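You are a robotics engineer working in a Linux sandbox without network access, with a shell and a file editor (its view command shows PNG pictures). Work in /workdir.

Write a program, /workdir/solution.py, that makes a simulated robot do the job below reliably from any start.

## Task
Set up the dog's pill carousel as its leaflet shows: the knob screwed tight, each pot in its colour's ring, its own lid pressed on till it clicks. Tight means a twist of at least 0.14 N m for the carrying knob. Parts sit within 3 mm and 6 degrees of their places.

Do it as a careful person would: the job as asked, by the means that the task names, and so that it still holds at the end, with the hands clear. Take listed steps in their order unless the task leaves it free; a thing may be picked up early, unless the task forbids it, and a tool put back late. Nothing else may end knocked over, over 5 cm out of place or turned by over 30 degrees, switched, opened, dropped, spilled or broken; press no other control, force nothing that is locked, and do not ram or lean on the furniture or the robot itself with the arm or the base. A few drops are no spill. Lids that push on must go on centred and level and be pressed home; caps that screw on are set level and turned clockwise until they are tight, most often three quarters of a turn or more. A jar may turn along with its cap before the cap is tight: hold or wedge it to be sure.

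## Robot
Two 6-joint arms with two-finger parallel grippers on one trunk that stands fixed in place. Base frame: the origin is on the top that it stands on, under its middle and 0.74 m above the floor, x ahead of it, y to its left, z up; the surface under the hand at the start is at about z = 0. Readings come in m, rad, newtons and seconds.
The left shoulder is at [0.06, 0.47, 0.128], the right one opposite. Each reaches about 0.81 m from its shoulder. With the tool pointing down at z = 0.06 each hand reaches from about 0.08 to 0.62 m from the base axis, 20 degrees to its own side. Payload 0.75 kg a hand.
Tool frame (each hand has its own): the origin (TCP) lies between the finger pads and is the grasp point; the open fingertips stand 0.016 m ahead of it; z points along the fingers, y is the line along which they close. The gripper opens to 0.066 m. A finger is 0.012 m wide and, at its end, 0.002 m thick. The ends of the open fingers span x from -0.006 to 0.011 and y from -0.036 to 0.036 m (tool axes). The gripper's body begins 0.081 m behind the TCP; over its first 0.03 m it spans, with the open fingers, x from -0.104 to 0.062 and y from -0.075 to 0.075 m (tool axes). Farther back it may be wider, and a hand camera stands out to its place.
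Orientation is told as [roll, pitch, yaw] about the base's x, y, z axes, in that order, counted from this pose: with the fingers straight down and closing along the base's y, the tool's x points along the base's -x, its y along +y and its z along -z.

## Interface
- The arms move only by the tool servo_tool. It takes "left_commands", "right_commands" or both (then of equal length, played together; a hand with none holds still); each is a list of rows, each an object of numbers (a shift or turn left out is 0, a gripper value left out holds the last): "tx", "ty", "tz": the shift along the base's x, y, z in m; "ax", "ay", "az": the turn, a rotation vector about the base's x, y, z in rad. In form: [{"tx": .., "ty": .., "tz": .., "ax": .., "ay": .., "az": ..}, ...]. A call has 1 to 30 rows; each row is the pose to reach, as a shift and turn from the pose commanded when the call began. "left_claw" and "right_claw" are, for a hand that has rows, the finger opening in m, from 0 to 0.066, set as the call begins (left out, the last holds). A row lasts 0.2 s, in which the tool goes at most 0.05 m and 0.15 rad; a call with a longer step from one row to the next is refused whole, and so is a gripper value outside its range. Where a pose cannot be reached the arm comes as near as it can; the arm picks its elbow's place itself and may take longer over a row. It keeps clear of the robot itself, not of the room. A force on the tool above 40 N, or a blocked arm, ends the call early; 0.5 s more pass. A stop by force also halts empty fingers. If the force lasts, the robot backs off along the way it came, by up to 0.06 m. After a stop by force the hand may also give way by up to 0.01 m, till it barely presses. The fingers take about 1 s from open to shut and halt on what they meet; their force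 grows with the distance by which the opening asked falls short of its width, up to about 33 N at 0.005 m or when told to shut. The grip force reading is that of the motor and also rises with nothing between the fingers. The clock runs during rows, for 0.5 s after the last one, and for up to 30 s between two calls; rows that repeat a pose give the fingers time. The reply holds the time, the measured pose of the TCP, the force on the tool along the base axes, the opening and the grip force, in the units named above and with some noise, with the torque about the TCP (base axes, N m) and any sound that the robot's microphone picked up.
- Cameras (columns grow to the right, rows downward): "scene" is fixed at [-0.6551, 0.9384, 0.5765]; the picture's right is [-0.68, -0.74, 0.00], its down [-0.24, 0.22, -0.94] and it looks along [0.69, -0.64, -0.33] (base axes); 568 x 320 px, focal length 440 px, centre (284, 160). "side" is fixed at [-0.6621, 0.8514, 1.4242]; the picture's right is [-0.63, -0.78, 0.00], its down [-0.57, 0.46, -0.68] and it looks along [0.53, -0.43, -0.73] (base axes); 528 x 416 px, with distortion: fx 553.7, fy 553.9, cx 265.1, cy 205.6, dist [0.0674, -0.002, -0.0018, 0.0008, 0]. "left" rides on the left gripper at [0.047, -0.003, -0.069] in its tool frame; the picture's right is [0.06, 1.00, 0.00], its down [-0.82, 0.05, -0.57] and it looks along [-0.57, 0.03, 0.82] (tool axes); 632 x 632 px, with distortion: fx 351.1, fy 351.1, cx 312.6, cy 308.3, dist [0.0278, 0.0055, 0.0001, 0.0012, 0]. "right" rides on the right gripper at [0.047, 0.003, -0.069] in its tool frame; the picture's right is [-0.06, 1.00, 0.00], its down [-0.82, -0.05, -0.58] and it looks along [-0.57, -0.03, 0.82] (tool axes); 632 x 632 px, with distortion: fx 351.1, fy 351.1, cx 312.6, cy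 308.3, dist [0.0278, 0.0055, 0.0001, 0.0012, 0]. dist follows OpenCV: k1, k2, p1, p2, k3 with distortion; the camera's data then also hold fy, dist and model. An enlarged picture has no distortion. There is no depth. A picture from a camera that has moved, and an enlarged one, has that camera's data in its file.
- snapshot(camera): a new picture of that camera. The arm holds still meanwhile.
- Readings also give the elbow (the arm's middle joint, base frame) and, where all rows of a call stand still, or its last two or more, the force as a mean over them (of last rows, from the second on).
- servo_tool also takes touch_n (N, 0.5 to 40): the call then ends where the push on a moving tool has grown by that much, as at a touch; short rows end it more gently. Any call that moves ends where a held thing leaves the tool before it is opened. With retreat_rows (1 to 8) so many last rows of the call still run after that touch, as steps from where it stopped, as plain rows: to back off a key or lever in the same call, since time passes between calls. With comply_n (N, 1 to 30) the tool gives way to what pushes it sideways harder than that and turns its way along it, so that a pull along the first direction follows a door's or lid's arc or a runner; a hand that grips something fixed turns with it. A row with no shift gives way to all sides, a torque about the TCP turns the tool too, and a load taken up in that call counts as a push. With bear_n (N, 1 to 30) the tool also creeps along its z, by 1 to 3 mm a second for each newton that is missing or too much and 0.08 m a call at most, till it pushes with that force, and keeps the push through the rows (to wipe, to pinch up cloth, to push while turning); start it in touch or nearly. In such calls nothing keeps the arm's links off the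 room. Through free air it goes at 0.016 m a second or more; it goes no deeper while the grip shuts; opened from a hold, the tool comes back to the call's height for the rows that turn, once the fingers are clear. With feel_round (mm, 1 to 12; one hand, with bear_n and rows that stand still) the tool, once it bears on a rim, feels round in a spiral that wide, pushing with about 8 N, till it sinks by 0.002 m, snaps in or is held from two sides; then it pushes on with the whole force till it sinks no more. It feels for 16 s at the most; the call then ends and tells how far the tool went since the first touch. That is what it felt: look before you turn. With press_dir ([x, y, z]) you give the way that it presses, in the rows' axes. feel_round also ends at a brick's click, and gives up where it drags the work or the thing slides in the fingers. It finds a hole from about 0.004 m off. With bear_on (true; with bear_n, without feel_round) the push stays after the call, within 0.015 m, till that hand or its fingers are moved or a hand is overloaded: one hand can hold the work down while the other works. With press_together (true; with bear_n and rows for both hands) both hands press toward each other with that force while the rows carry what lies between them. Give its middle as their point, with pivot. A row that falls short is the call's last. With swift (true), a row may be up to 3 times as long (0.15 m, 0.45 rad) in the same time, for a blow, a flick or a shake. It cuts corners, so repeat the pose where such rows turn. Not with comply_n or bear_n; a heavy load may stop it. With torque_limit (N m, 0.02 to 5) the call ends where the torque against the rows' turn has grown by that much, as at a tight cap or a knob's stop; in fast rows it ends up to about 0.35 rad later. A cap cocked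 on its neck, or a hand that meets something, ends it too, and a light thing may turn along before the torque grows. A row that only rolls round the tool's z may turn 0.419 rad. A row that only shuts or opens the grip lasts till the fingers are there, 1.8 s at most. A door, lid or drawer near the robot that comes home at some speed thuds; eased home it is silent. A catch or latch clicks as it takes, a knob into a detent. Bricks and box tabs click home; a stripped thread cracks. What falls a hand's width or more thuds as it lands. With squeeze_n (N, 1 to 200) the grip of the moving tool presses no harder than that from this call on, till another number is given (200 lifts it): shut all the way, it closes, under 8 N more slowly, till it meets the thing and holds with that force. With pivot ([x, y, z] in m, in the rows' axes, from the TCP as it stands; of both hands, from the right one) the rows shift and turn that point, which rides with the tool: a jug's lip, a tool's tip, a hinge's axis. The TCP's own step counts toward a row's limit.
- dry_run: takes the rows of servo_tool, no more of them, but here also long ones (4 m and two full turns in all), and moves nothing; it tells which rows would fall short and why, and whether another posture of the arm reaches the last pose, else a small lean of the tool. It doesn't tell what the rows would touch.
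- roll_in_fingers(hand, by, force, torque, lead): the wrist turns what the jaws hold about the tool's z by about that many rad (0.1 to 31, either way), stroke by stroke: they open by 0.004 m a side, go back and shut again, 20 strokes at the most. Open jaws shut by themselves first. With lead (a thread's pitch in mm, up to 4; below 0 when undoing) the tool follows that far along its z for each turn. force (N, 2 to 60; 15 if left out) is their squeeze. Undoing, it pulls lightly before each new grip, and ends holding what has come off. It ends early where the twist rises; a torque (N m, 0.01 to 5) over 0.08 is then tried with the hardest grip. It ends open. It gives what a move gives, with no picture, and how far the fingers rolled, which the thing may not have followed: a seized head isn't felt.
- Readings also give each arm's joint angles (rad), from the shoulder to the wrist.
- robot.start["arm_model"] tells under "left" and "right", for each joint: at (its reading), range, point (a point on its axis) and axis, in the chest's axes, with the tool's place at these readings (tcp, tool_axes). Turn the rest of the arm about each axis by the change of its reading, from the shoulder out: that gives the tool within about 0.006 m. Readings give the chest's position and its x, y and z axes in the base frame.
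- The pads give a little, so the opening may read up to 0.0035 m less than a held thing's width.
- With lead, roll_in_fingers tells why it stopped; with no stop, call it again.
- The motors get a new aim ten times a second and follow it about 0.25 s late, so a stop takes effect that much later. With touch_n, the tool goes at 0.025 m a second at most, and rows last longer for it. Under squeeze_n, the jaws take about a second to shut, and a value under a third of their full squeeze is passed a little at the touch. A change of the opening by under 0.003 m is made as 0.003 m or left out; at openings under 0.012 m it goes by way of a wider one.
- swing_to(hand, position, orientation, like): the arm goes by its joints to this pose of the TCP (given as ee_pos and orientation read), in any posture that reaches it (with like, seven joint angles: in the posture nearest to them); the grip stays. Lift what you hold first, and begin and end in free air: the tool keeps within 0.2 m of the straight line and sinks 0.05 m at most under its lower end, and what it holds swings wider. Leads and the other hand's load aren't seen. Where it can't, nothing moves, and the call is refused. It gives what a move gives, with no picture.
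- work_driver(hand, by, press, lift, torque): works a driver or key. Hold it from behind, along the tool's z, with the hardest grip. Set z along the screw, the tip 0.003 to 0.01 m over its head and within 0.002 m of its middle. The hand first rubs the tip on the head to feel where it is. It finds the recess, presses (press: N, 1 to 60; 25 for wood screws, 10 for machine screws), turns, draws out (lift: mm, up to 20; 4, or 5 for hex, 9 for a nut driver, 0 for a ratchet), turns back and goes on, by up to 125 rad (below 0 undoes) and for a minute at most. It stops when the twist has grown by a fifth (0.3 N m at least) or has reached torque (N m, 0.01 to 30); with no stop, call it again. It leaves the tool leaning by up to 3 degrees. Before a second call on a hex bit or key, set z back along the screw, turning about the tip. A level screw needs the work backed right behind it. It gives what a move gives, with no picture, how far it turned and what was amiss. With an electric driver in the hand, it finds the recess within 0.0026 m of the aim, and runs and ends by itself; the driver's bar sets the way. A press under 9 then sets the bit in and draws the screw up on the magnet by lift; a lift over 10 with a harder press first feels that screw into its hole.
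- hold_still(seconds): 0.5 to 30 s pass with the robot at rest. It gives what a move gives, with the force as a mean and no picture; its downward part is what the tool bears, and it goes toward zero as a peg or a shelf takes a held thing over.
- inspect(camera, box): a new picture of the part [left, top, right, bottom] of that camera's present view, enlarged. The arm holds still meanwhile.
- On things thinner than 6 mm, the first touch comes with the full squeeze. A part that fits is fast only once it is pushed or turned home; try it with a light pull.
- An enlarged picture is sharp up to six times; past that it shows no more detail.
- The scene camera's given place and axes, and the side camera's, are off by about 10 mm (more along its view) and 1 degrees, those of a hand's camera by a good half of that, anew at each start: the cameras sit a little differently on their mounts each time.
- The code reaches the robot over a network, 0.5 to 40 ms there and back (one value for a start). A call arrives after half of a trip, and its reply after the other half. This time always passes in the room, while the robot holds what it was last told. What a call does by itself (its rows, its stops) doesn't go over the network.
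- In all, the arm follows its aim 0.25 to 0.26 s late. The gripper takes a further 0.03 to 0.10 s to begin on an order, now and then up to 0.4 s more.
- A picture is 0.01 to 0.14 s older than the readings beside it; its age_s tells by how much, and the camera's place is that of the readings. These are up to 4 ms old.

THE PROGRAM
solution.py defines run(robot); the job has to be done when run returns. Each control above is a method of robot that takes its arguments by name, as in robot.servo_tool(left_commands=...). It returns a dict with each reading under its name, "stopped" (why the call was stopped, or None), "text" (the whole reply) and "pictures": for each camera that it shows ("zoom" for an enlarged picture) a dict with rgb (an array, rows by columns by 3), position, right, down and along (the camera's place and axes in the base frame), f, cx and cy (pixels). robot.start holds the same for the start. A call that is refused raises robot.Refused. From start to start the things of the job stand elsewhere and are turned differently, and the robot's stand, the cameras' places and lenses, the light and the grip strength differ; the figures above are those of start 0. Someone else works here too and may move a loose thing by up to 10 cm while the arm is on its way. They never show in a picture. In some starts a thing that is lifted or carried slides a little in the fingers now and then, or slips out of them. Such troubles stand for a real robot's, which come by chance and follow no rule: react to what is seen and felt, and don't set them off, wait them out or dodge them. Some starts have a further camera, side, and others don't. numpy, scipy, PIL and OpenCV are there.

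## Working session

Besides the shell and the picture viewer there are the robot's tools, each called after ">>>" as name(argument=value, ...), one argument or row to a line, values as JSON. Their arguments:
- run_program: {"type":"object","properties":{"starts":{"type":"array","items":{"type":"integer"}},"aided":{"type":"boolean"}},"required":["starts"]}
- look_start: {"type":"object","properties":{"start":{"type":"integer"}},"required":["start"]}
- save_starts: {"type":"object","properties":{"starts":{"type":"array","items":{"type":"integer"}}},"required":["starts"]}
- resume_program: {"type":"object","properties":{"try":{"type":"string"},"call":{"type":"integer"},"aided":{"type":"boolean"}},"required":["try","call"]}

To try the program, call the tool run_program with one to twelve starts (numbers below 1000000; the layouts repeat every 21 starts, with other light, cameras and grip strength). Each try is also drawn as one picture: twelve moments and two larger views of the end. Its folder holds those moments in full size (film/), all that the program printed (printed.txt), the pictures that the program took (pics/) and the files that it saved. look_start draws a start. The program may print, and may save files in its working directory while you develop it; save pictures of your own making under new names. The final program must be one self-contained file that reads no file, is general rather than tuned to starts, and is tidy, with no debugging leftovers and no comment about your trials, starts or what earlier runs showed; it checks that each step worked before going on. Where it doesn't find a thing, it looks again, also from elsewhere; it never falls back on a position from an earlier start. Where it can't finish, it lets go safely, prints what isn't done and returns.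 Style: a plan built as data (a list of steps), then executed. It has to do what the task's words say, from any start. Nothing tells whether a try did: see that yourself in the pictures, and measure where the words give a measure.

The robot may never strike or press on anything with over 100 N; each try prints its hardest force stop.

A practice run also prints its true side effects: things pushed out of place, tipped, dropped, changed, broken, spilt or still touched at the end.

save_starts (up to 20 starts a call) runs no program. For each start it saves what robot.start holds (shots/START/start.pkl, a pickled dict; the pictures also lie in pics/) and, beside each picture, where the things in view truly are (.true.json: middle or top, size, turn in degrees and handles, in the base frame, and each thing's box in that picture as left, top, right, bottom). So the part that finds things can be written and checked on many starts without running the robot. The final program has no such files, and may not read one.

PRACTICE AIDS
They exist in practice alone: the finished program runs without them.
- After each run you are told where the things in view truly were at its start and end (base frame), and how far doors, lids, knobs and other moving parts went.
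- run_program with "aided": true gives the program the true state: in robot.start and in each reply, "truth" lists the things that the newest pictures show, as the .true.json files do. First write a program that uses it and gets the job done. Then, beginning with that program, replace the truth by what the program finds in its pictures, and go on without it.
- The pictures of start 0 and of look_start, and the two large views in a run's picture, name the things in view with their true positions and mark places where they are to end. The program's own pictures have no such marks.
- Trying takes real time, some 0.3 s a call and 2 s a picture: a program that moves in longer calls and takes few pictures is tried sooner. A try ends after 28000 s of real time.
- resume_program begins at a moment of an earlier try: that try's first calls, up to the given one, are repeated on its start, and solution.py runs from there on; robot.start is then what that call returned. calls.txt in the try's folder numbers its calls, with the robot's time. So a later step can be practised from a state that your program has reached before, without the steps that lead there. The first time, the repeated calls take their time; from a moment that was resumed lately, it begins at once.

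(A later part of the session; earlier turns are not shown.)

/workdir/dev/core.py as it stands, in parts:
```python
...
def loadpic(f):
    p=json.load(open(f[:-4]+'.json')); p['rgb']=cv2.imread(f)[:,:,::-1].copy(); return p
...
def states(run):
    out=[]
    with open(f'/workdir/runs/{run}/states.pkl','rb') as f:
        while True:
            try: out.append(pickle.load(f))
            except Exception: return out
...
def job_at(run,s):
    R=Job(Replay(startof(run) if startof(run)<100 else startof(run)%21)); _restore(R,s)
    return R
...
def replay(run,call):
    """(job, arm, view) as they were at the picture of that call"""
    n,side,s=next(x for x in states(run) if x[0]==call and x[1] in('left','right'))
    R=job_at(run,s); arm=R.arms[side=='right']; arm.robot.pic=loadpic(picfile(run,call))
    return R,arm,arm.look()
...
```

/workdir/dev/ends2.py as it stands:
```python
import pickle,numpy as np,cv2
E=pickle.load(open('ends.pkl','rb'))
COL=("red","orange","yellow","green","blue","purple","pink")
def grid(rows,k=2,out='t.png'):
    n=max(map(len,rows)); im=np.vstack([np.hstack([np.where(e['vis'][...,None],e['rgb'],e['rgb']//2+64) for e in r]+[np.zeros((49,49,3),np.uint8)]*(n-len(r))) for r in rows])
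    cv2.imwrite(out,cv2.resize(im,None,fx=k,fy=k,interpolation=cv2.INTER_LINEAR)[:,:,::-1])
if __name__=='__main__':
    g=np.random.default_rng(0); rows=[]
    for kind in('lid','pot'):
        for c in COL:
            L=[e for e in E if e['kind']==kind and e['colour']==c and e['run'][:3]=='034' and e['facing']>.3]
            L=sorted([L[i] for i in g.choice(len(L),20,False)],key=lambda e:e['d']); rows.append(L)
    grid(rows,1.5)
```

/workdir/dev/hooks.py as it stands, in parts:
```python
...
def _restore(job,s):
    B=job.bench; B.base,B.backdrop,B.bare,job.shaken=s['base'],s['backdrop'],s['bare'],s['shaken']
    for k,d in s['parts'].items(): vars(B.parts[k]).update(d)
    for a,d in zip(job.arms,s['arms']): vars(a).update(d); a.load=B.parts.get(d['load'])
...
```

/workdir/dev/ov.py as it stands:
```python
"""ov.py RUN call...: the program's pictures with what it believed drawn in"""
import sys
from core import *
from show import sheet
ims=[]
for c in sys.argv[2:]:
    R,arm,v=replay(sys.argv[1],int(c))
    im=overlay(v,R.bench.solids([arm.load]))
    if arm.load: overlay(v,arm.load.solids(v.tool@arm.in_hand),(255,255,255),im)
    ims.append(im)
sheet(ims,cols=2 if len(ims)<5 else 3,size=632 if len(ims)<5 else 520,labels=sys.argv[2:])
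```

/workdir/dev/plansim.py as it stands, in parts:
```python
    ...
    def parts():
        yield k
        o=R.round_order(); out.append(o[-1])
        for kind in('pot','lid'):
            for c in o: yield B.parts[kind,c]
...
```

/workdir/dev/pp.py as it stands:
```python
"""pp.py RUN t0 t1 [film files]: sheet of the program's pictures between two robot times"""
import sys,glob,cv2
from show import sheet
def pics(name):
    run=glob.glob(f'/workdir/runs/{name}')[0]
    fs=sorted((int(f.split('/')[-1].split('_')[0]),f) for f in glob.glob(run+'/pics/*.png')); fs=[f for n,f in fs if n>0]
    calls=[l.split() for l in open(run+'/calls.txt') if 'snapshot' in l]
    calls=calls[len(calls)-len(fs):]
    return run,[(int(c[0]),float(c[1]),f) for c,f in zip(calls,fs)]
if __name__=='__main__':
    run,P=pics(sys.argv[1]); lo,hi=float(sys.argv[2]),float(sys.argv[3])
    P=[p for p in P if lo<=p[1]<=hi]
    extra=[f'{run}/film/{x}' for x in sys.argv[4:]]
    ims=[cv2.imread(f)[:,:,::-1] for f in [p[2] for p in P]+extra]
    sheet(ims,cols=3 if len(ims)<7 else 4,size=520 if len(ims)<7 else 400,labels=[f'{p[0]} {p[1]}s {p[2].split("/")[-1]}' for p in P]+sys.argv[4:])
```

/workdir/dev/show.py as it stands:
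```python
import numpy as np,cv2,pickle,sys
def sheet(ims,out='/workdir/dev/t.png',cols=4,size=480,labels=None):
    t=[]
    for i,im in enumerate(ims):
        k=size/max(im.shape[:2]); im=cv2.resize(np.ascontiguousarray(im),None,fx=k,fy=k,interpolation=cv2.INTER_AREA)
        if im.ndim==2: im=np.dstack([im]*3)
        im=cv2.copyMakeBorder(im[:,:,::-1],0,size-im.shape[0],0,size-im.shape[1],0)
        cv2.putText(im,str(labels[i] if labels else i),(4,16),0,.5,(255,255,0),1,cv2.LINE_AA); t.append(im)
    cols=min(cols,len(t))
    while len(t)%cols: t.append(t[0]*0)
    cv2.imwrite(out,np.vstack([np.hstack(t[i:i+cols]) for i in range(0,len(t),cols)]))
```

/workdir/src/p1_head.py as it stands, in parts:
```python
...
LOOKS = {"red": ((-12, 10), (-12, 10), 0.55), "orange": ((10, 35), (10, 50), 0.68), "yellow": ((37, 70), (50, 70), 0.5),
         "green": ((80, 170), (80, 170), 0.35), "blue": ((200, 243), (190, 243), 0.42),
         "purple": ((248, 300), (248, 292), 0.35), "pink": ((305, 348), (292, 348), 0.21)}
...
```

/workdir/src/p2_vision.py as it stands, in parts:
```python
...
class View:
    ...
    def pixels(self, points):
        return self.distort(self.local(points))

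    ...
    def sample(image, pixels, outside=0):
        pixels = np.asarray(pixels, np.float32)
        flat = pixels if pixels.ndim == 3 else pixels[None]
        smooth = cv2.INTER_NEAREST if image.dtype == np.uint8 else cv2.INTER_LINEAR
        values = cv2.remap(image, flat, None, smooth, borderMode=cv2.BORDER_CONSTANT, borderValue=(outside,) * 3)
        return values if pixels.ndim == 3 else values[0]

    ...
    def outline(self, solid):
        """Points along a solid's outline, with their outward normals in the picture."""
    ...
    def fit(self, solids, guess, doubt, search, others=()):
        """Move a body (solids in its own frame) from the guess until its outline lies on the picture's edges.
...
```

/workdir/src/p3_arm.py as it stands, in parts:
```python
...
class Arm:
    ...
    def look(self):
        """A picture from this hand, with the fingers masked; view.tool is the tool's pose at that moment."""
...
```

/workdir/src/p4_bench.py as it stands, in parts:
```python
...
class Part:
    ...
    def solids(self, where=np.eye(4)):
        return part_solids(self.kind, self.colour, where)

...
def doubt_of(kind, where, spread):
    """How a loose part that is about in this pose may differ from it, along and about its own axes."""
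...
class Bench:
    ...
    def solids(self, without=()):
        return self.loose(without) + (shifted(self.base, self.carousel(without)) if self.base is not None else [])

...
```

```bash
cd /workdir/dev; f(){ sed -e 's/ q \[\[.*//' | grep -vE "settle|anchor|ideal|^STEP" | cut -c1-170; }; echo "-- 2"; grep -A36 -m1 "STEP press the pink lid on" ../runs/035_start2/out.txt | f; echo "-- 17"; grep -A32 -m1 ">>> drop the purple lid" ../runs/035_start17/out.txt | f; echo "-- 13";  grep -A44 -m1 ">>> drop the blue pot" ../runs/035_start13/out.txt | f;  echo "-- 16";  grep -A34 -m1 ">>> drop the pink pot" ../runs/035_start16/out.txt | f
```

```text
-- 2
  #800  found base [ 0.318 -0.16  -0.   ] 0.61
  before [ 141.2 -112.7   20.4]
  let go [ 140.5 -112.8   20.6] [ 0.1  0.7  0.  -1.  -0.1  2. ] 0.066
  lifted [ 0.3  0.5  0.8  0.5 -2.4  7.4]
the pink lid direct right 0.52 lean 0.0 at [ 0.351 -0.398  0.006] to [ 0.281 -0.205  0.064]
  #808  refit 0.73 146 [ 0.8  0.2 -0.8 -0.1  1.   0. ]
  #811  refit 0.57 201 [0.  0.1 0.  1.3 0.5 0. ]
  at grip [-0.3 -0.5 -0.2  2.2  0.9 -2.2] 0.066
  #818  refit 0.3 142 [ 1.3 -1.3 -2.  -0.8  1.2 -0. ]
TROUBLE press the pink lid on the pink lid is not where it was 1470.5 
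  #825  found base [ 0.318 -0.16  -0.   ] 0.66
  #827  found the pink lid [ 0.35  -0.4    0.006] [0. 0. 1.] 0.93
the pink lid direct right 0.52 lean 0.0 at [ 0.35  -0.4    0.006] to [ 0.279 -0.204  0.064]
  #829  refit 0.69 147 [ 0.7  0.3 -0.7  0.5  1.  -0. ]
  #832  refit 0.36 200 [ 0.  -0.1 -0.   0.7  1.1 -0. ]
  at grip [0.5 0.1 0.5 1.3 0.8 0.4] 0.066
  #836  refit 0.13 147 [ 0.8  0.3  0.3 -0.2 -0.1  0. ]
TROUBLE press the pink lid on the pink lid is not where it was 1493.4 
-- 17
>>> drop the purple lid [ 0.32  -0.307  0.133] [-0.01 -0.    1.  ]
  !! right 1037.5 thud None [0.59 0.09 1.75 0.02 1.28 0.66]
  #561  held 0.0 0.0 54 [-0.  0.  0.  0.  0. -0.] 0.0
TROUBLE press the purple lid on the purple lid has slipped 1043.5 
  #567  found base [ 0.25  -0.084  0.   ] 0.57
  #569  #571  #573  #575  found the purple lid [ 0.359 -0.353  0.006] [-0. -0.  1.] 0.78
the purple lid direct right 2.52 lean 0.24 at [ 0.359 -0.353  0.006] to [ 0.231 -0.026  0.065]
  #577  refit 0.49 105 [-4.8 -9.9  0.3 -0.2 -0.3  0. ]
  #580  refit 0.24 127 [ 1.7 -1.   0.4 -0.  -0.2  0. ]
TROUBLE press the purple lid on the purple lid is not where it was 1072.2 
  #585  found base [ 0.25  -0.084 -0.   ] 0.74
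  #587  found the purple lid [ 0.356 -0.361  0.006] [-0. -0.  1.] 0.58
the purple lid direct right 2.44 lean 0.0 at [ 0.356 -0.361  0.006] to [ 0.232 -0.024  0.064]
  #589  refit 0.71 103 [-2.6  0.3  0.7  0.   0.2 -0. ]
  #592  refit 0.31 133 [ 1.1 -0.7  0.8  0.6 -0.3 -0. ]
TROUBLE press the purple lid on the purple lid is not where it was 1088.1 
  #597  found base [ 0.25  -0.084 -0.   ] 0.66
  #599  found the purple lid [ 0.354 -0.357  0.006] [-0.  0.  1.] 0.74
the purple lid direct right 2.45 lean 0.0 at [ 0.354 -0.357  0.006] to [ 0.231 -0.029  0.064]
-- 13
>>> drop the blue pot [ 0.167 -0.043  0.069] [ 0. -0.  1.]
  #266  held 0.0 0.0 44 [-0.  0.  0.  0. -0.  0.] 0.0
TROUBLE seat the blue pot the blue pot has slipped 579.4 
  #272  found base [ 0.204 -0.119  0.   ] 0.74
  #274  #276  found the blue pot [ 0.069 -0.064  0.018] [-0.05  1.    0.  ] 0.51
the blue pot relay right 2.03 lean 2.02 at [ 0.069 -0.064  0.018] to [ 0.342 -0.025  0.028]
  #279  refit 0.27 172 [  0.2   1.6   1.4 -52.8   0.2   0. ]
TROUBLE seat the blue pot the blue pot is not where it was 598.5 
  #285  found base [ 0.205 -0.119  0.   ] 0.72
  #287  #289  found the blue pot [ 0.072 -0.067  0.021] [ 1.    0.03 -0.06] 0.97
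the blue pot relay left 3.59 lean 1.1 at [ 0.072 -0.067  0.018] to [0.177 0.033 0.035]
  #294  refit 0.68 120 [ 0.6  2.7 -1.1  2.9  0.6 -0. ]
  #298  refit 0.61 165 [-0.3 -0.4  0.1 -1.6  1.4  0. ]
  at grip [-0.   0.4  0.5 -1.1  1.1 -4.4] 0.05
  #303  refit 0.72 126 [-0.5  0.2  0.6  5.1  1.3 -0. ]
  #305  held 0.72 0.76 127 [-2.8 -0.3 -0.8 -6.5 11.2 -0. ] 0.0346
  #308  held 0.35 0.62 127 [-1.1  0.3  0.   5.2 18.6  0. ] 0.0346
  SLID
  down [-1.3 -0.4 -0.1 -0.3 -4.5 -2.3] [-2.9, 4.2, 5.6]
  before [177.1  32.9  35.9]
  let go [176.8  32.5  35.8] [ 0.4  0.1  0.  -1.9  2.1 -0.3] 0.058
  lifted [ 0.2 -0.7  1.4 -5.  -2.7  0.8]
the blue pot direct right 0.83 lean 0.0 at [0.169 0.03  0.017] to [ 0.152 -0.093  0.052]
  #317  refit 0.0 121 [0. 0. 0. 0. 0. 0.]
TROUBLE seat the blue pot the blue pot has moved 670.9 
  #323  found base [ 0.204 -0.12   0.   ] 0.81
-- 16
>>> drop the pink pot [ 0.177 -0.008  0.108] [0.   0.01 1.  ]
  !! right 627.5 thud None [ 1.28  0.63  1.06 -0.09  1.46 -0.04]
  #304  held 0.0 0.0 35 [ 0.  0. -0. -0.  0.  0.] 0.0
TROUBLE seat the pink pot the pink pot has slipped 631.4 
  #310  found base [ 0.377 -0.068  0.   ] 0.69
  #312  #314  found the pink pot [ 0.257 -0.029  0.017] [ 0.  0. -1.] 0.82
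the pink pot relay left 0.94 lean 2.46 at [ 0.257 -0.029  0.017] to [0.216 0.024 0.026]
  #319  refit 0.0 101 [ 0. -0.  0. -0.  0. -0.]
TROUBLE seat the pink pot the pink pot is not where it was 662.8 
  #326  found base [ 0.377 -0.068  0.   ] 0.68
  #328  found the pink pot [0.234 0.062 0.017] [ 0.  0. -1.] 0.92
the pink pot relay right 0.43 lean 2.46 at [0.234 0.062 0.017] to [0.126 0.029 0.026]
  #330  refit 0.85 98 [ 0.1  0.9  0.6  0.  -1.5  0. ]
  #333  refit 0.78 137 [-0.1 -0.3  0.5  0.1  0.  -0. ]
  at grip [-0.8 -0.1  0.4  2.3 -1.3 -2.7] 0.066
  #336  refit 0.91 92 [ 0.   0.3  0.3  0.1 -0.7  0. ]
  #338  held 0.9 0.89 92 [-0.  -0.   0.  -0.3 -0.8 -0. ] 0.0344
  #340  held 0.29 0.32 92 [-0.  -0.2  0.9 23.6  0.7 -0. ] 0.0344
  down [-0.3 -0.4 -0.3  3.1 -4.1  1.1] [-0.7, -2.7, 4.5]
  before [125.6  29.2  26.5]
  let go [125.7  29.4  26.4] [ 0.1 -0.1  0.   0.9  2.  -2. ] 0.056
  lifted [ 1.9  1.1  2.5 -6.8 -3.3 -1.1]
the pink pot relay left 0.09 lean 1.57 at [0.112 0.03  0.018] to [ 0.101 -0.031  0.028]
```

```bash
cd /workdir/dev; python ov.py 035_start2 808 811 818 832 >/dev/null; cp t.png t1.png; python ov.py 035_start17 577 580 589 592 >/dev/null; cp t.png t2.png; grep -A12 "TROUBLE press the pink lid on the pink lid is not where it was 1493" ../runs/035_start2/out.txt | cut -c1-120 | head -3
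```

```text
TROUBLE press the pink lid on the pink lid is not where it was 1493.4 
STEP press the pink lid on 836
  anchor False None [-1.6  1.9 -6.6  1.   1.9 -2.5]
```

View /workdir/dev/t1.png

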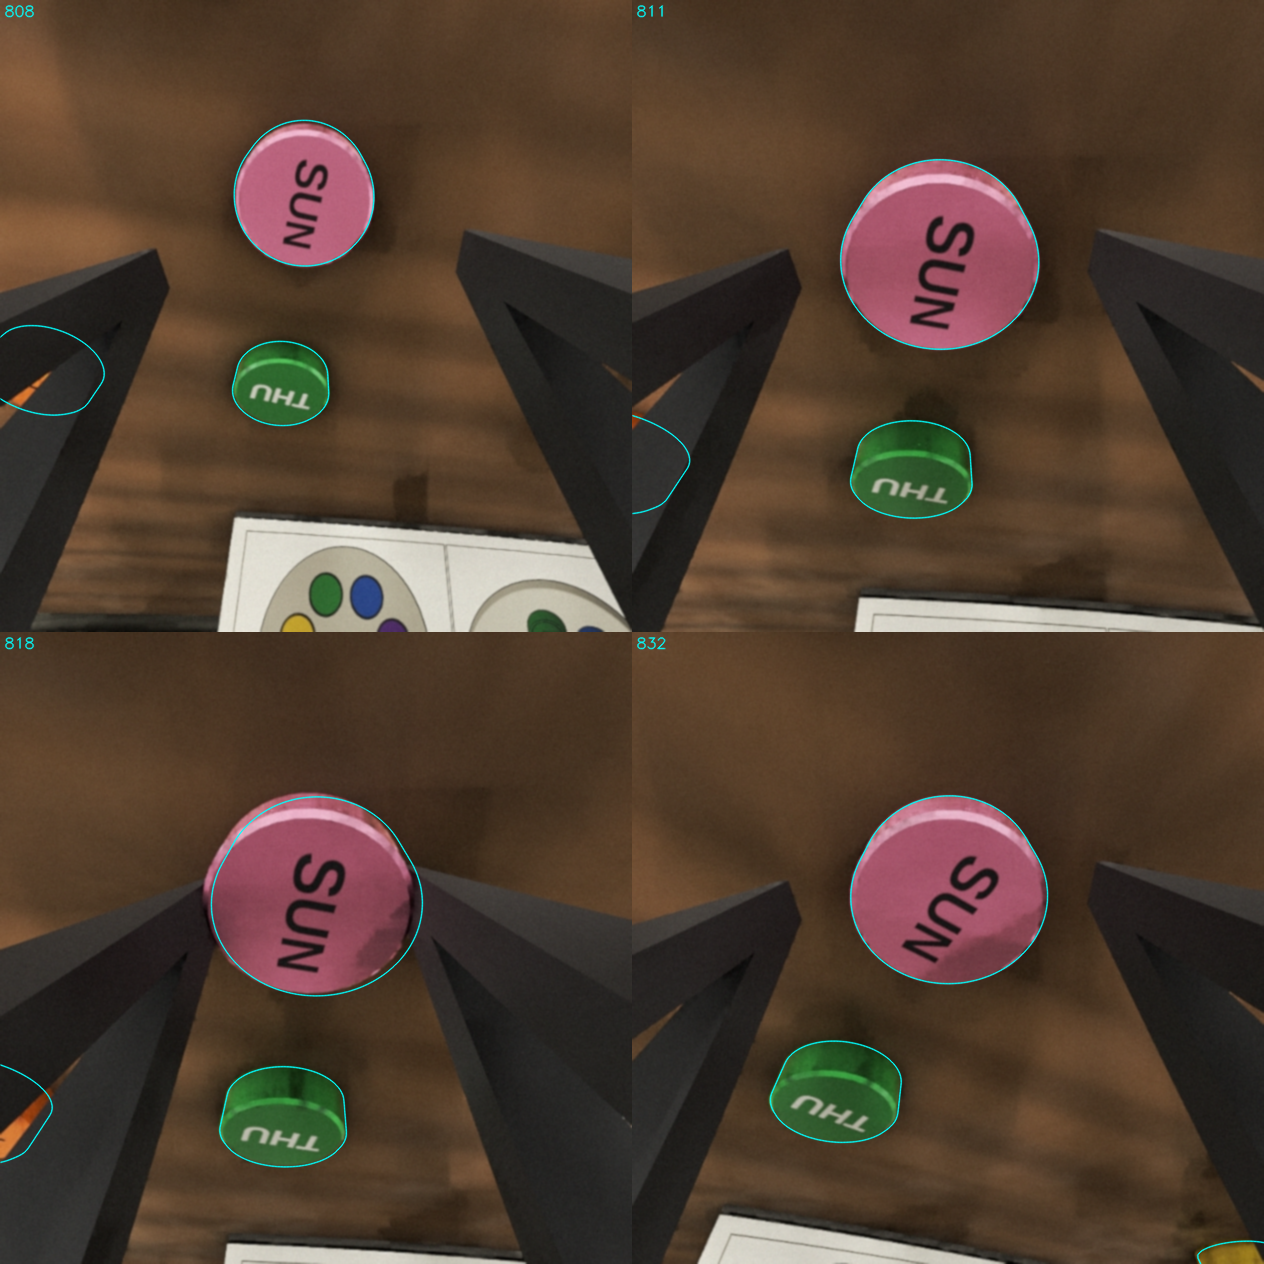

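View /workdir/dev/t2.png

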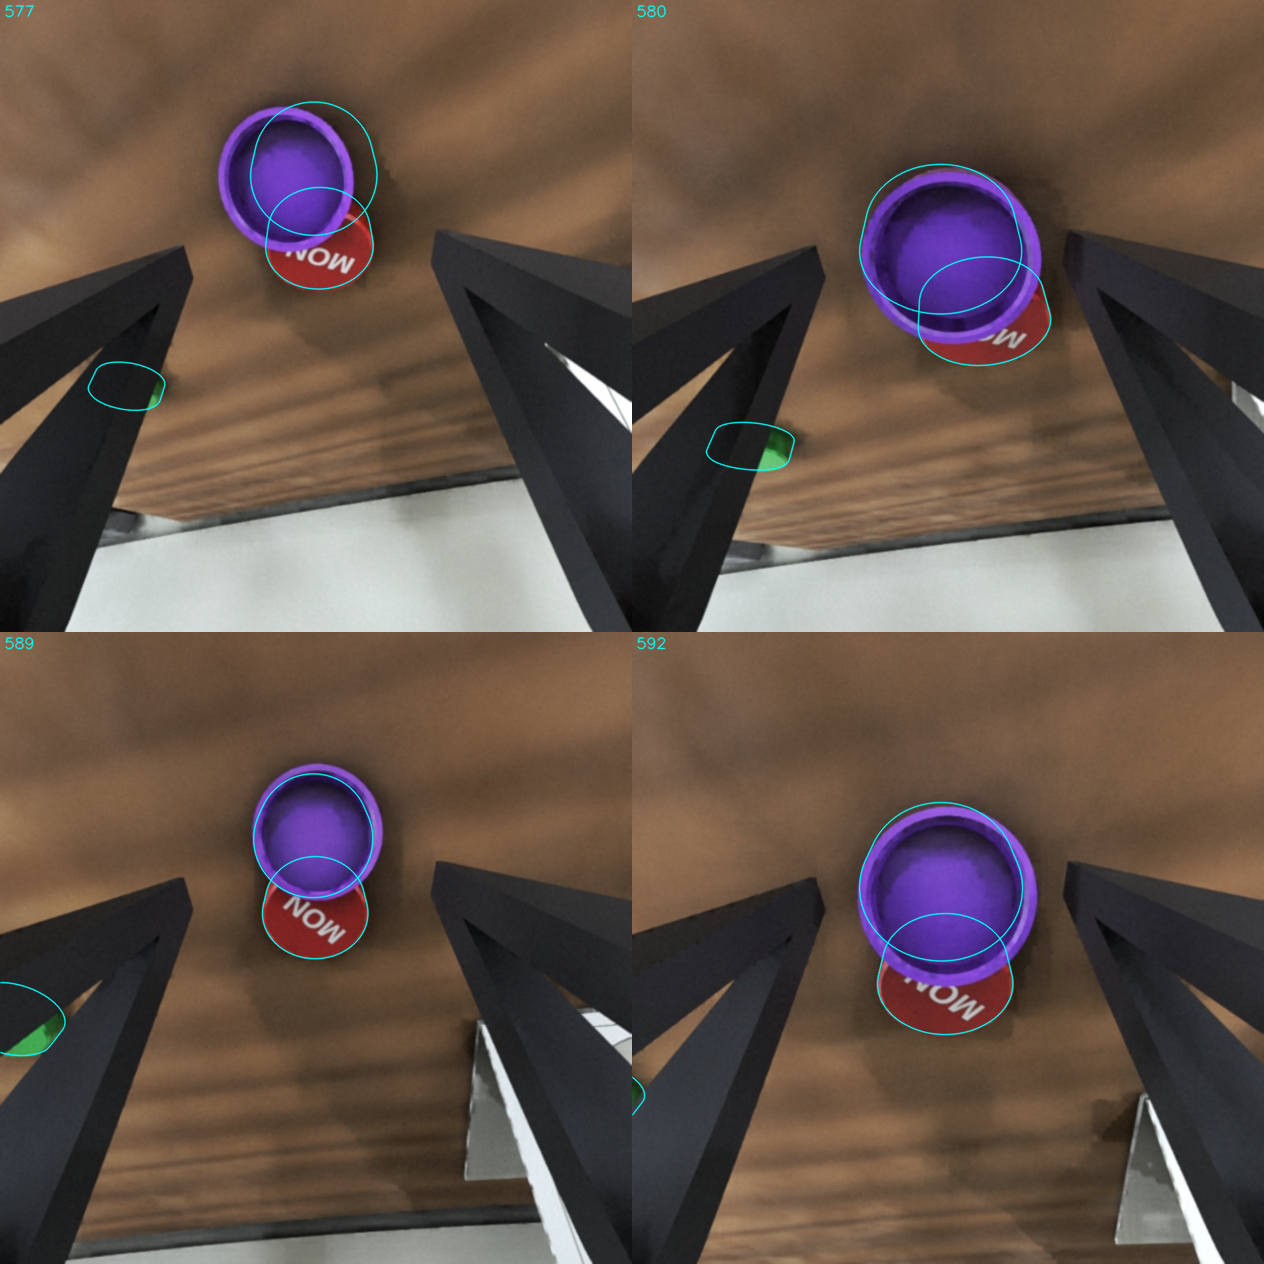

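```bash
cd /workdir/dev; cat > pinkh.py <<'E'
import core
from core import *
core.log=lambda *a:None
for run,c in(('035_start2',808),('035_start2',811),('035_start2',832),('035_start2',836)):
    R,arm,v=replay(run,c); p=R.bench.parts['lid','pink']
    f=v.fit(p.solids(),p.pose,doubt_of('lid',p.pose,.005),.004)
    pts,nr=v.outline(p.solids(f.pose)[0]); px=v.pixels(pts)[::12]; nr=nr[::12]
    hsv=cv2.cvtColor(v.image,cv2.COLOR_RGB2HSV)
    print(c,round(f.support,2))
    for k in(-2.5,3.5):
        s=v.sample(hsv,px+k*nr); print('  ',k,'hue',s[:,0].round().astype(int),'\n      sat',(s[:,1]*100).round().astype(int))
E
python pinkh.py; cat recall.py
```

```text
808 0.74
   -2.5 hue [338 345 345 344 343 341 340 340 354 350 352 341 335] 
      sat [29 46 45 44 44 35 36 30 32 41 37 34 27]
   3.5 hue [22 28 26 31 26 24 23 23 25 20 23 24 25] 
      sat [59 59 53 57 56 54 53 52 52 49 50 56 57]
811 0.57
   -2.5 hue [345 347 349 345 343 343 348 347 343 340 347 357 349 351 356 238 344] 
      sat [49 46 47 45 43 44 45 45 42 36 31 41 45 46 42 40 47]
   3.5 hue [24 26 29 26 26 29 29 24 26 24 22 22 21 23 22 24 26] 
      sat [57 55 54 54 53 56 56 54 53 51 51 53 49 49 48 54 53]
832 0.36
   -2.5 hue [349 348 349 352 354 349 349 349 345 341 353 346 350 349 353 347 348] 
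      sat [50 47 46 48 47 47 47 48 48 38 36 39 43 46 45 34 49]
   3.5 hue [29 23 25 26 27 27 27 27 25 24 22 23 24 19 21 25 25] 
      sat [59 58 58 54 53 57 53 55 54 54 53 52 51 47 49 54 54]
836 0.12
   -2.5 hue [347 351 350  19  29  29  30  30 352 345 340 352 348 345 344 342 342 346] 
      sat [47 44 39 41 51 56 55 53 24 52 34 31 44 43 46 27 40 50]
   3.5 hue [349  26  27  27  30  29  31  30 350 349  23  16 354 346 347 353 339 347] 
      sat [61 58 56 53 51 55 54 55 23 28 53 52 42 43 48 47 33 47]
"""recall.py [kinds]: how often loose parts that are in view are found in the survey pictures of earlier runs"""
import sys,collections,core
from core import *
from multiprocessing import Pool
core.log=lambda *a:None
kinds=sys.argv[1].split(',')
def one(run):
    cv2.setNumThreads(1)
    S=states(run); tags=[s[1] for s in S]
    try: i=tags.index('survey the table'); j=tags.index('have the base within reach')
    except ValueError: return []
    ref=S[j][2]['parts']; out=[]
    for n,side,s in S[i+1:j]:
        if side not in('left','right'): continue
        R=job_at(run,s); arm=R.arms[side=='right']; arm.robot.pic=loadpic(picfile(run,n)); v=arm.look()
        for k,p in R.bench.parts.items():
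            if p.kind not in kinds or ref[k]['pose'] is None: continue
            T=ref[k]['pose']; pts=np.vstack([placed(T,rim_points(pr,12)) for pr in SHAPES[p.kind]])
            vis=v.shows(pts).mean() if (v.local(pts)[:,2]>0).all() else 0; d=norm(v.local(T[:3,3]))
            t0=time.time(); f=R.bench.spot(v,p); dt=time.time()-t0
            err=None if f is None else norm((f.pose-T)[:3,3])
            out.append((run,n,k,vis,d,err,f and f.support,dt))
    return out
if __name__=='__main__':
    runs=[os.path.basename(d) for d in sorted(glob.glob('/workdir/runs/03[034]_*'))]
    rows=sum(Pool(2).map(one,runs),[])
    c=collections.defaultdict(lambda:[0,0,0])
    for run,n,k,vis,d,err,sup,dt in rows:
        good=err is not None and err<.03
        if vis>.9 and d<.5:
            c[k][0]+=1; c[k][1]+=good
            if not good and len(sys.argv)>2: print('miss',run,n,k,round(d,2))
        elif good: c[k][2]+=1
        if err is not None and not good: print('FALSE',run,n,k,round(err,3),round(sup,2),round(vis,2))
    for k,(a,b,e) in c.items(): print(k,f'{b}/{a} +{e}',end='; ')
    print('\ntime',round(np.mean([r[-1] for r in rows]),3))
```

```bash
cd /workdir/dev; cat > hues.py <<'E'
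from ends2 import *
import collections
g=np.linspace(-.024,.024,49); r=np.hypot(*np.meshgrid(g,g)); ring=(r>.014)&(r<.018)
for run in sorted({e['run'] for e in E}):
    s=run.ljust(13)
    for c in COL:
        L=[e for e in E if e['run']==run and e['kind']=='lid' and e['colour']==c and e['facing']>.3 and (e['vis']&ring).sum()>100]
        hs=np.array([np.median((cv2.cvtColor(e['rgb'].astype(np.float32)/255,cv2.COLOR_RGB2HSV)[e['vis']&ring]+[60*(c in('red','pink')),0,0])%[360,9,9],0) for e in L])
        h=hs[:,0]-60*(c in('red','pink')); 
        s+='| %d %d %d s%d %d '%(*np.percentile(h,[3,50,97]),*np.percentile(hs[:,1]*100,[3,50]))
    print(s)
E
sed -i 's/+\[60\*(c in(.red.,.pink.)),0,0\])/+[100*(c in("red","pink")),0,0])/; s/-60\*(c in/-100*(c in/' hues.py; python hues.py
```

```text
034_start107 | 1 1 2 s50 76 | 20 24 26 s60 81 | 45 50 52 s71 76 | 117 121 124 s45 55 | 220 221 222 s68 73 | 266 267 270 s41 60 | -25 -24 -15 s21 35 
034_start108 | -3 0 1 s56 72 | 19 23 25 s69 78 | 47 53 54 s64 75 | 126 127 131 s47 61 | 216 220 223 s23 71 | 260 263 266 s22 58 | -36 -33 -28 s21 33 
034_start110 | -1 0 1 s55 72 | 18 26 30 s62 74 | 52 53 57 s44 70 | 126 129 136 s46 64 | 218 221 222 s21 76 | 261 264 266 s39 62 | -47 -32 -29 s18 32 
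034_start112 | -5 1 1 s25 72 | 20 29 32 s75 78 | 48 51 59 s20 74 | 125 126 131 s40 63 | 217 220 223 s52 75 | 265 269 274 s31 61 | -48 -29 -22 s19 29 
034_start115 | -7 0 1 s33 72 | 22 28 32 s74 79 | 49 53 54 s55 72 | 127 127 136 s42 59 | 216 222 224 s63 73 | 262 267 269 s41 61 | -46 -35 -27 s21 32 
034_start116 | 0 1 2 s52 71 | 17 24 27 s62 77 | 45 47 49 s36 77 | 116 120 123 s49 55 | 217 222 223 s25 68 | 267 272 278 s45 59 | -28 -19 -16 s28 34 
034_start117 | 0 1 2 s65 77 | 17 19 23 s72 83 | 42 44 49 s68 79 | 118 121 136 s22 56 | 221 222 227 s49 71 | 265 273 278 s41 62 | -27 -21 -18 s19 38 
034_start118 | 1 2 3 s65 74 | 19 22 23 s80 82 | 42 47 49 s69 78 | 122 123 123 s48 61 | 220 222 223 s57 68 | 269 270 273 s45 59 | -25 -24 -16 s27 36 
034_start119 | 0 1 2 s58 70 | 19 28 31 s73 79 | 49 53 57 s29 74 | 125 126 136 s25 61 | 217 221 221 s58 73 | 259 261 270 s37 65 | -43 -28 -26 s23 29 
034_start122 | 1 2 4 s66 74 | 19 24 25 s79 81 | 46 50 59 s20 74 | 122 123 124 s50 61 | 218 220 222 s55 70 | 266 269 271 s25 58 | -25 -23 -17 s26 31 
034_start123 | -11 0 1 s29 66 | 20 22 24 s62 78 | 45 51 52 s36 76 | 126 128 130 s48 56 | 222 223 224 s63 72 | 262 264 267 s30 61 | -36 -33 -25 s29 39 
034_start124 | 0 1 1 s67 75 | 19 25 27 s75 80 | 46 51 52 s67 76 | 125 126 139 s28 59 | 217 222 223 s52 73 | 260 265 266 s32 60 | -35 -28 -24 s20 35 
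035_start1   | 2 3 4 s29 36 | 20 25 28 s61 80 | 45 48 54 s59 76 | 116 118 119 s51 58 | 221 222 223 s62 66 | 276 279 283 s50 59 | -17 -16 -15 s23 33 
035_start10  | 0 1 2 s71 74 | 18 19 23 s82 86 | 46 50 51 s67 76 | 123 124 125 s41 61 | 219 223 224 s56 70 | 267 270 274 s31 62 | -26 -25 -20 s22 34 
035_start11  | -4 0 1 s36 62 | 18 23 34 s57 72 | 47 51 59 s43 72 | 122 125 126 s49 58 | 201 222 223 s18 71 | 265 266 268 s50 64 | -52 -33 -24 s15 31 
035_start13  | 0 1 2 s63 73 | 22 27 30 s69 80 | 47 52 52 s35 75 | 119 125 127 s28 61 | 218 221 223 s49 71 | 265 266 269 s45 62 | -33 -31 -27 s20 29 
035_start14  | 0 1 3 s69 74 | 18 22 26 s54 81 | 44 49 51 s33 78 | 123 124 130 s25 60 | 221 222 224 s59 70 | 264 265 275 s36 63 | -32 -24 -20 s24 37 
035_start15  | -1 0 0 s62 71 | 18 19 27 s71 82 | 48 54 54 s57 75 | 128 128 143 s31 61 | 217 222 223 s57 75 | 260 263 264 s29 60 | -40 -37 -31 s22 30 
035_start16  | 0 1 2 s46 72 | 21 24 28 s66 77 | 44 48 58 s31 78 | 122 128 130 s45 61 | 214 220 222 s27 73 | 250 261 262 s18 62 | -44 -36 -27 s17 31 
035_start17  | -1 0 1 s65 71 | 20 26 27 s74 77 | 50 54 56 s59 73 | 127 128 131 s51 63 | 216 221 223 s61 71 | 258 262 265 s46 65 | -45 -42 -35 s20 24 
035_start2   | 2 2 2 s49 76 | 20 24 26 s67 81 | 44 50 51 s64 77 | 113 119 122 s46 52 | 220 221 222 s58 71 | 269 271 274 s48 62 | -22 -20 -13 s23 37 
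035_start4   | 1 2 3 s43 77 | 23 31 33 s54 80 | 46 48 53 s60 75 | 98 118 119 s26 56 | 212 219 223 s64 67 | 274 277 282 s54 61 | -22 -17 -15 s16 30 
035_start6   | 0 1 1 s64 72 | 18 24 26 s66 79 | 48 53 53 s69 75 | 125 126 129 s50 61 | 220 222 224 s56 73 | 263 266 268 s34 65 | -39 -32 -28 s12 29 
035_start9   | 0 1 4 s57 71 | 20 21 27 s63 76 | 47 51 53 s62 75 | 123 125 132 s42 61 | 215 220 221 s25 75 | 257 264 266 s30 60 | -30 -22 -21 s26 45 
```

```bash
cd /workdir/dev; cat > pinks.py <<'E'
import core,collections
from core import *
from ends2 import E
import pp
core.log=lambda *a:None
res=collections.defaultdict(list)
for run in sorted({e['run'] for e in E}):
    S={s[0]:s for s in states(run) if s[1] in('left','right')}; files={n:f for n,t,f in pp.pics(run)[1]}; R=None
    L=[e for e in E if e['run']==run and e['colour'] in('pink',) and e['d']<.16 and not e['seated']]
    for e in L[:14]:
        n,side,s=S[e['n']]
        if R is None: R=job_at(run,s)
        core._restore(R,s); arm=R.arms[side=='right']; arm.robot.pic=loadpic(files[n]); v=arm.look(); p=R.bench.parts[e['kind'],'pink']
        row=[]
        for top in(348,353,356,359,363):
            LOOKS['pink']=((305,top),(292,top),.21)
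            row.append(v.fit(p.solids(),e['pose'],doubt_of(p.kind,e['pose'],.004),.004,R.bench.solids([p])).support)
        res[run].append(row)
    print(run,np.min(res[run],0).round(2),np.mean(res[run],0).round(2))
E
OMP_NUM_THREADS=1 python pinks.py
```

```text
034_start107 [0.63 0.73 0.75 0.76 0.77] [0.79 0.88 0.9  0.91 0.93]
034_start108 [0.76 0.78 0.78 0.8  0.83] [0.87 0.89 0.9  0.91 0.92]
034_start110 [0.73 0.84 0.87 0.86 0.79] [0.91 0.93 0.94 0.94 0.93]
034_start112 [0.62 0.72 0.74 0.76 0.78] [0.86 0.91 0.92 0.93 0.93]
034_start115 [0.83 0.84 0.84 0.77 0.77] [0.9 0.9 0.9 0.9 0.9]
034_start116 [0.72 0.87 0.87 0.87 0.84] [0.87 0.94 0.94 0.94 0.92]
034_start117 [0.73 0.73 0.79 0.84 0.85] [0.88 0.9  0.93 0.96 0.96]
034_start118 [0.56 0.74 0.77 0.78 0.82] [0.76 0.82 0.86 0.88 0.89]
034_start119 [0.63 0.72 0.75 0.77 0.77] [0.8  0.85 0.86 0.87 0.89]
034_start122 [0.66 0.73 0.73 0.78 0.75] [0.78 0.85 0.88 0.91 0.93]
034_start123 [0.84 0.89 0.86 0.81 0.85] [0.93 0.95 0.95 0.94 0.95]
034_start124 [0.69 0.82 0.83 0.83 0.83] [0.87 0.92 0.94 0.95 0.95]
035_start1 [0.57 0.88 0.9  0.9  0.91] [0.8  0.94 0.95 0.96 0.97]
035_start10 [0.72 0.81 0.84 0.83 0.83] [0.85 0.88 0.9  0.91 0.91]
035_start11 [0.59 0.6  0.67 0.71 0.64] [0.78 0.8  0.82 0.85 0.85]
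035_start13 [0.75 0.8  0.82 0.82 0.82] [0.82 0.88 0.91 0.92 0.9 ]
035_start14 [0.57 0.63 0.7  0.76 0.82] [0.8  0.86 0.89 0.9  0.91]
035_start15 [0.81 0.81 0.81 0.81 0.81] [0.91 0.92 0.92 0.92 0.92]
035_start16 [0.58 0.79 0.8  0.8  0.79] [0.82 0.89 0.91 0.92 0.92]
035_start17 [0.71 0.81 0.85 0.85 0.85] [0.88 0.92 0.94 0.94 0.94]
035_start2 [0.55 0.73 0.74 0.76 0.78] [0.67 0.87 0.91 0.93 0.93]
035_start4 [0.57 0.59 0.61 0.61 0.6 ] [0.73 0.86 0.89 0.9  0.92]
035_start6 [0.69 0.75 0.76 0.79 0.86] [0.89 0.92 0.92 0.93 0.94]
035_start9 [0.6  0.6  0.65 0.65 0.65] [0.86 0.88 0.89 0.88 0.88]
```

```bash
cd /workdir/dev; cat > ends3.py <<'E'
from ends2 import *
def circ(e,r,n):
    a=np.linspace(0,2*np.pi,n,endpoint=False); p=(np.c_[np.cos(a),np.sin(a)]*r*1000+24).astype(np.float32)[None]
    return cv2.remap(e['rgb'].astype(np.float32)/255,p,None,cv2.INTER_LINEAR)[0],cv2.remap(e['vis'].astype(np.uint8),p,None,cv2.INTER_NEAREST)[0]>0
def feats(e):
    c=[circ(e,r,36) for r in(.003,.005,.007,.009)]
    g=np.array([x[0].mean(1) for x in c]); vis=np.array([x[1] for x in c])
    e['seen']=vis.mean(); e['tv']=np.abs(g-np.roll(g,1,1)).mean()/g.mean()
    i,vi=circ(e,.009,36); r,vr=circ(e,.0165 if e['kind']=='pot' else .0195,36)
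    e['ratio']=np.median(i.max(1)[vi])/np.percentile(r.max(1)[vr],75) if min(vi.sum(),vr.sum())>=20 else np.nan
for e in E: feats(e)
if __name__=='__main__':
    for lo,hi in((0,.15),(.15,.25),(.25,.35),(.35,.45),(.45,.6)):
        for tag in('034','035'):
            L=[e for e in E if e['kind']=='lid' and lo<e['d']<hi and e['seen']>.99 and abs(e['facing'])>.3 and e['run'][:3]==tag]
            print(lo,tag,len(L),np.histogram([e['tv'] for e in L],np.r_[np.arange(0,.16,.01),1])[0])
    L=sorted([e for e in E if e['kind']=='lid' and e['d']<.3 and e['seen']>.99 and abs(e['facing'])>.3 and .02<e['tv']<.075],key=lambda e:e['tv'])
    L=L[::max(1,len(L)//200+1)]
    rows=[L[i:i+20] for i in range(0,len(L),20)]; print([round(float(r[0]['tv']),3) for r in rows]); grid(rows,1.5)
E
python ends3.py
```

```text
0 034 739 [  0   0   0   0   0   0   0  10  21  44  66  78  91  85  83 261]
0 035 910 [  1  21  40  65  74  27  26   8  17  37  48  80  98  93  62 213]
0.15 034 534 [ 0  0  0  0  3 10 51 68 95 75 60 33 44 26 18 51]
0.15 035 528 [ 1  2  0  6  8 22 23 46 87 89 68 42 36 40 24 34]
0.25 034 43 [ 0  1 10  4  8  4  5  1  1  1  2  1  0  5  0  0]
0.25 035 153 [ 2  0  6 13 13 17 32 18 10 16  9  6  5  5  1  0]
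0.35 034 207 [ 3 13 18 28 38 37 30 19  3  8  6  1  2  1  0  0]
0.35 035 172 [ 3 13 14 18 20 31 26 22 13  6  3  0  3  0  0  0]
0.45 034 48 [ 0  5 16 11  4  6  3  0  2  0  0  0  1  0  0  0]
0.45 035 59 [ 1  7 16 15  6  7  3  3  1  0  0  0  0  0  0  0]
[0.02, 0.033, 0.04, 0.047, 0.054, 0.062, 0.067, 0.073]/workdir/dev/ends3.py:8: RuntimeWarning: invalid value encountered in scalar divide
  e['seen']=vis.mean(); e['tv']=np.abs(g-np.roll(g,1,1)).mean()/g.mean()
```

View /workdir/dev/t.png

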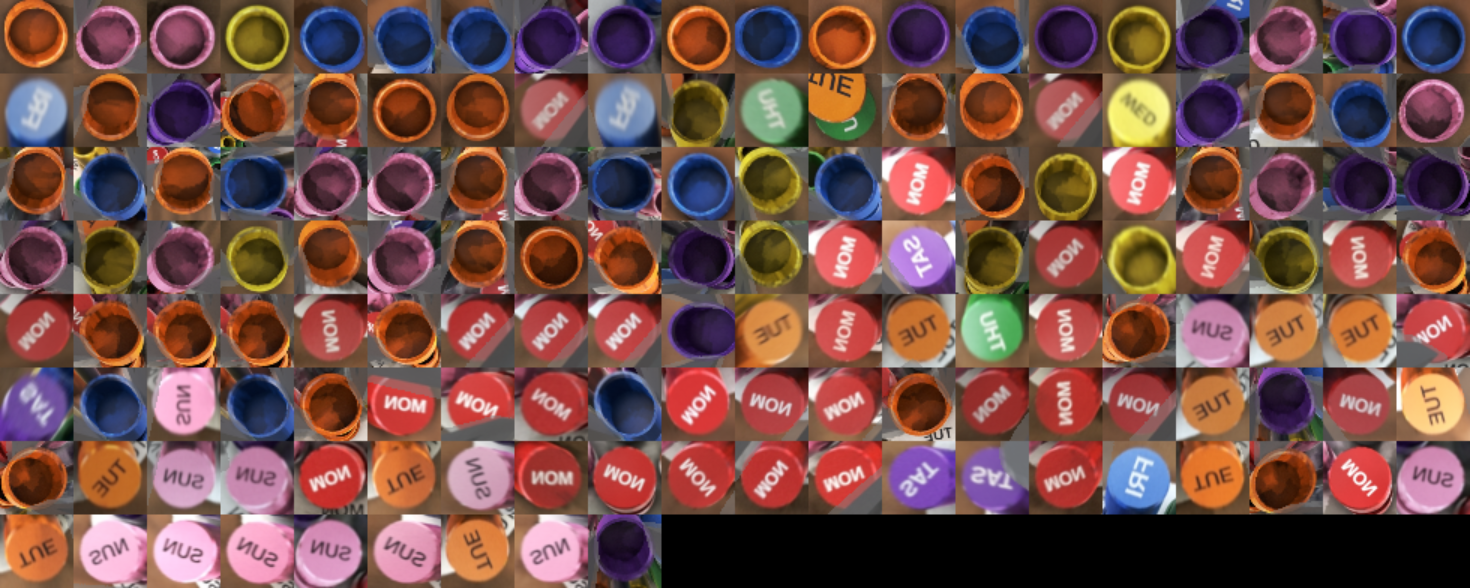

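```bash
cd /workdir/dev; cat > ends4.py <<'E'
from ends3 import *
H={'035_start1':('blue',498),'035_start2':('purple',671),'035_start6':('purple',610),'035_start9':('pink',650),'035_start10':('orange',722),'035_start15':('orange',712),'035_start16':('yellow',835),'035_start17':('purple',575)}
g=np.linspace(-.024,.024,49); r=np.hypot(*np.meshgrid(g,g))
L=[e for e in E if e['kind']=='lid' and e['seen']>.99 and e['facing']>.3 and e['pose'][2,2]>.8]
for e in L:
    c,n=H.get(e['run'],(None,0)); e['hollow']=e['colour']==c and e['n']>=n
    grey=e['rgb'].astype(np.float32).mean(2)
    k=np.ones((5,5),np.uint8)
    op,cl=cv2.morphologyEx(grey,cv2.MORPH_OPEN,k),cv2.morphologyEx(grey,cv2.MORPH_CLOSE,k)
    e['hat']=((cl-op)/cl)[r<.008].mean()
    for rad in(.0135,.015):
        i,vi=circ(e,rad,36); o,vo=circ(e,.0195,36)
        e[rad]=np.median(i.max(1)[vi])/np.percentile(o.max(1)[vo],75) if min(vi.sum(),vo.sum())>=20 else np.nan
        b=vi&vo; e[-rad]=np.median((i.max(1)/o.max(1))[b]) if b.sum()>=20 else np.nan
if __name__=='__main__':
  for f in('tv','hat',.0135,.015,-.0135,-.015):
    print(f)
    for lo,hi in((0,.15),(.15,.25),(.25,.35),(.35,.6)):
        print('  ',lo,*[(len(x),np.nanpercentile(x,[0,1,5,50,95,99,100]).round(2).tolist()) for h in(0,1) for x in [[e[f] for e in L if lo<e['d']<hi and e['hollow']==h]]])
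E
python ends4.py 2>/dev/null
```

```text
tv
   0 (1399, [0.01, 0.08, 0.09, 0.14, 0.21, 0.23, 0.25]) (248, [0.01, 0.01, 0.02, 0.04, 0.07, 0.08, 0.09])
   0.15 (1058, [0.01, 0.05, 0.06, 0.1, 0.16, 0.17, 0.2]) (4, [0.01, 0.01, 0.01, 0.04, 0.06, 0.07, 0.07])
   0.25 (186, [0.01, 0.02, 0.03, 0.07, 0.13, 0.14, 0.15]) (10, [0.01, 0.01, 0.01, 0.05, 0.07, 0.07, 0.07])
   0.35 (480, [0.01, 0.01, 0.02, 0.05, 0.1, 0.12, 0.13]) (6, [0.02, 0.02, 0.02, 0.04, 0.06, 0.06, 0.06])
hat
   0 (1399, [0.02, 0.3, 0.36, 0.44, 0.5, 0.51, 0.54]) (248, [0.01, 0.01, 0.02, 0.05, 0.1, 0.13, 0.16])
   0.15 (1058, [0.03, 0.15, 0.21, 0.35, 0.45, 0.47, 0.49]) (4, [0.01, 0.01, 0.01, 0.04, 0.06, 0.06, 0.06])
   0.25 (186, [0.03, 0.05, 0.07, 0.22, 0.38, 0.41, 0.43]) (10, [0.01, 0.01, 0.01, 0.03, 0.05, 0.05, 0.05])
   0.35 (480, [0.0, 0.01, 0.02, 0.13, 0.28, 0.35, 0.36]) (6, [0.01, 0.01, 0.01, 0.02, 0.03, 0.03, 0.03])
0.0135
   0 (1399, [0.48, 0.66, 0.74, 0.93, 1.0, 1.02, 1.11]) (248, [0.27, 0.32, 0.36, 0.5, 0.67, 0.71, 0.72])
   0.15 (1058, [0.7, 0.79, 0.89, 0.99, 1.06, 1.1, 1.12]) (4, [0.36, 0.36, 0.37, 0.54, 0.72, 0.73, 0.73])
   0.25 (186, [0.78, 0.8, 0.88, 0.99, 1.1, 1.15, 1.18]) (10, [0.38, 0.38, 0.4, 0.51, 0.67, 0.67, 0.67])
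   0.35 (480, [0.79, 0.85, 0.9, 1.0, 1.13, 1.16, 1.21]) (6, [0.49, 0.49, 0.51, 0.64, 0.71, 0.72, 0.72])
0.015
   0 (1399, [0.5, 0.63, 0.72, 0.93, 1.0, 1.01, 1.11]) (248, [0.22, 0.33, 0.38, 0.52, 0.71, 0.74, 0.76])
   0.15 (1058, [0.71, 0.79, 0.88, 0.99, 1.05, 1.09, 1.12]) (4, [0.33, 0.33, 0.34, 0.52, 0.7, 0.7, 0.71])
   0.25 (186, [0.78, 0.79, 0.87, 0.99, 1.1, 1.14, 1.18]) (10, [0.42, 0.42, 0.43, 0.54, 0.59, 0.6, 0.6])
   0.35 (480, [0.78, 0.85, 0.89, 1.0, 1.12, 1.16, 1.21]) (6, [0.56, 0.56, 0.58, 0.72, 0.79, 0.79, 0.79])
-0.0135
   0 (1399, [0.49, 0.85, 0.91, 1.0, 1.06, 1.09, 1.13]) (248, [0.28, 0.34, 0.42, 0.56, 0.8, 0.89, 1.26])
   0.15 (1058, [0.89, 0.94, 0.97, 1.02, 1.16, 1.21, 1.26]) (4, [0.39, 0.39, 0.4, 0.62, 0.8, 0.8, 0.8])
   0.25 (186, [0.91, 0.93, 0.97, 1.06, 1.21, 1.26, 1.32]) (10, [0.42, 0.42, 0.44, 0.56, 0.83, 0.84, 0.85])
   0.35 (480, [0.9, 0.97, 0.99, 1.09, 1.22, 1.26, 1.31]) (6, [0.56, 0.57, 0.57, 0.74, 0.96, 0.99, 1.0])
-0.015
   0 (1399, [0.53, 0.87, 0.92, 1.0, 1.03, 1.07, 1.13]) (248, [0.24, 0.36, 0.42, 0.57, 0.82, 0.9, 1.13])
   0.15 (1058, [0.85, 0.92, 0.97, 1.02, 1.15, 1.2, 1.25]) (4, [0.38, 0.39, 0.41, 0.64, 0.85, 0.86, 0.86])
   0.25 (186, [0.89, 0.91, 0.97, 1.05, 1.19, 1.24, 1.26]) (10, [0.48, 0.48, 0.5, 0.62, 0.85, 0.86, 0.86])
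   0.35 (480, [0.89, 0.95, 1.0, 1.08, 1.21, 1.25, 1.3]) (6, [0.63, 0.63, 0.64, 0.83, 1.01, 1.04, 1.04])
```

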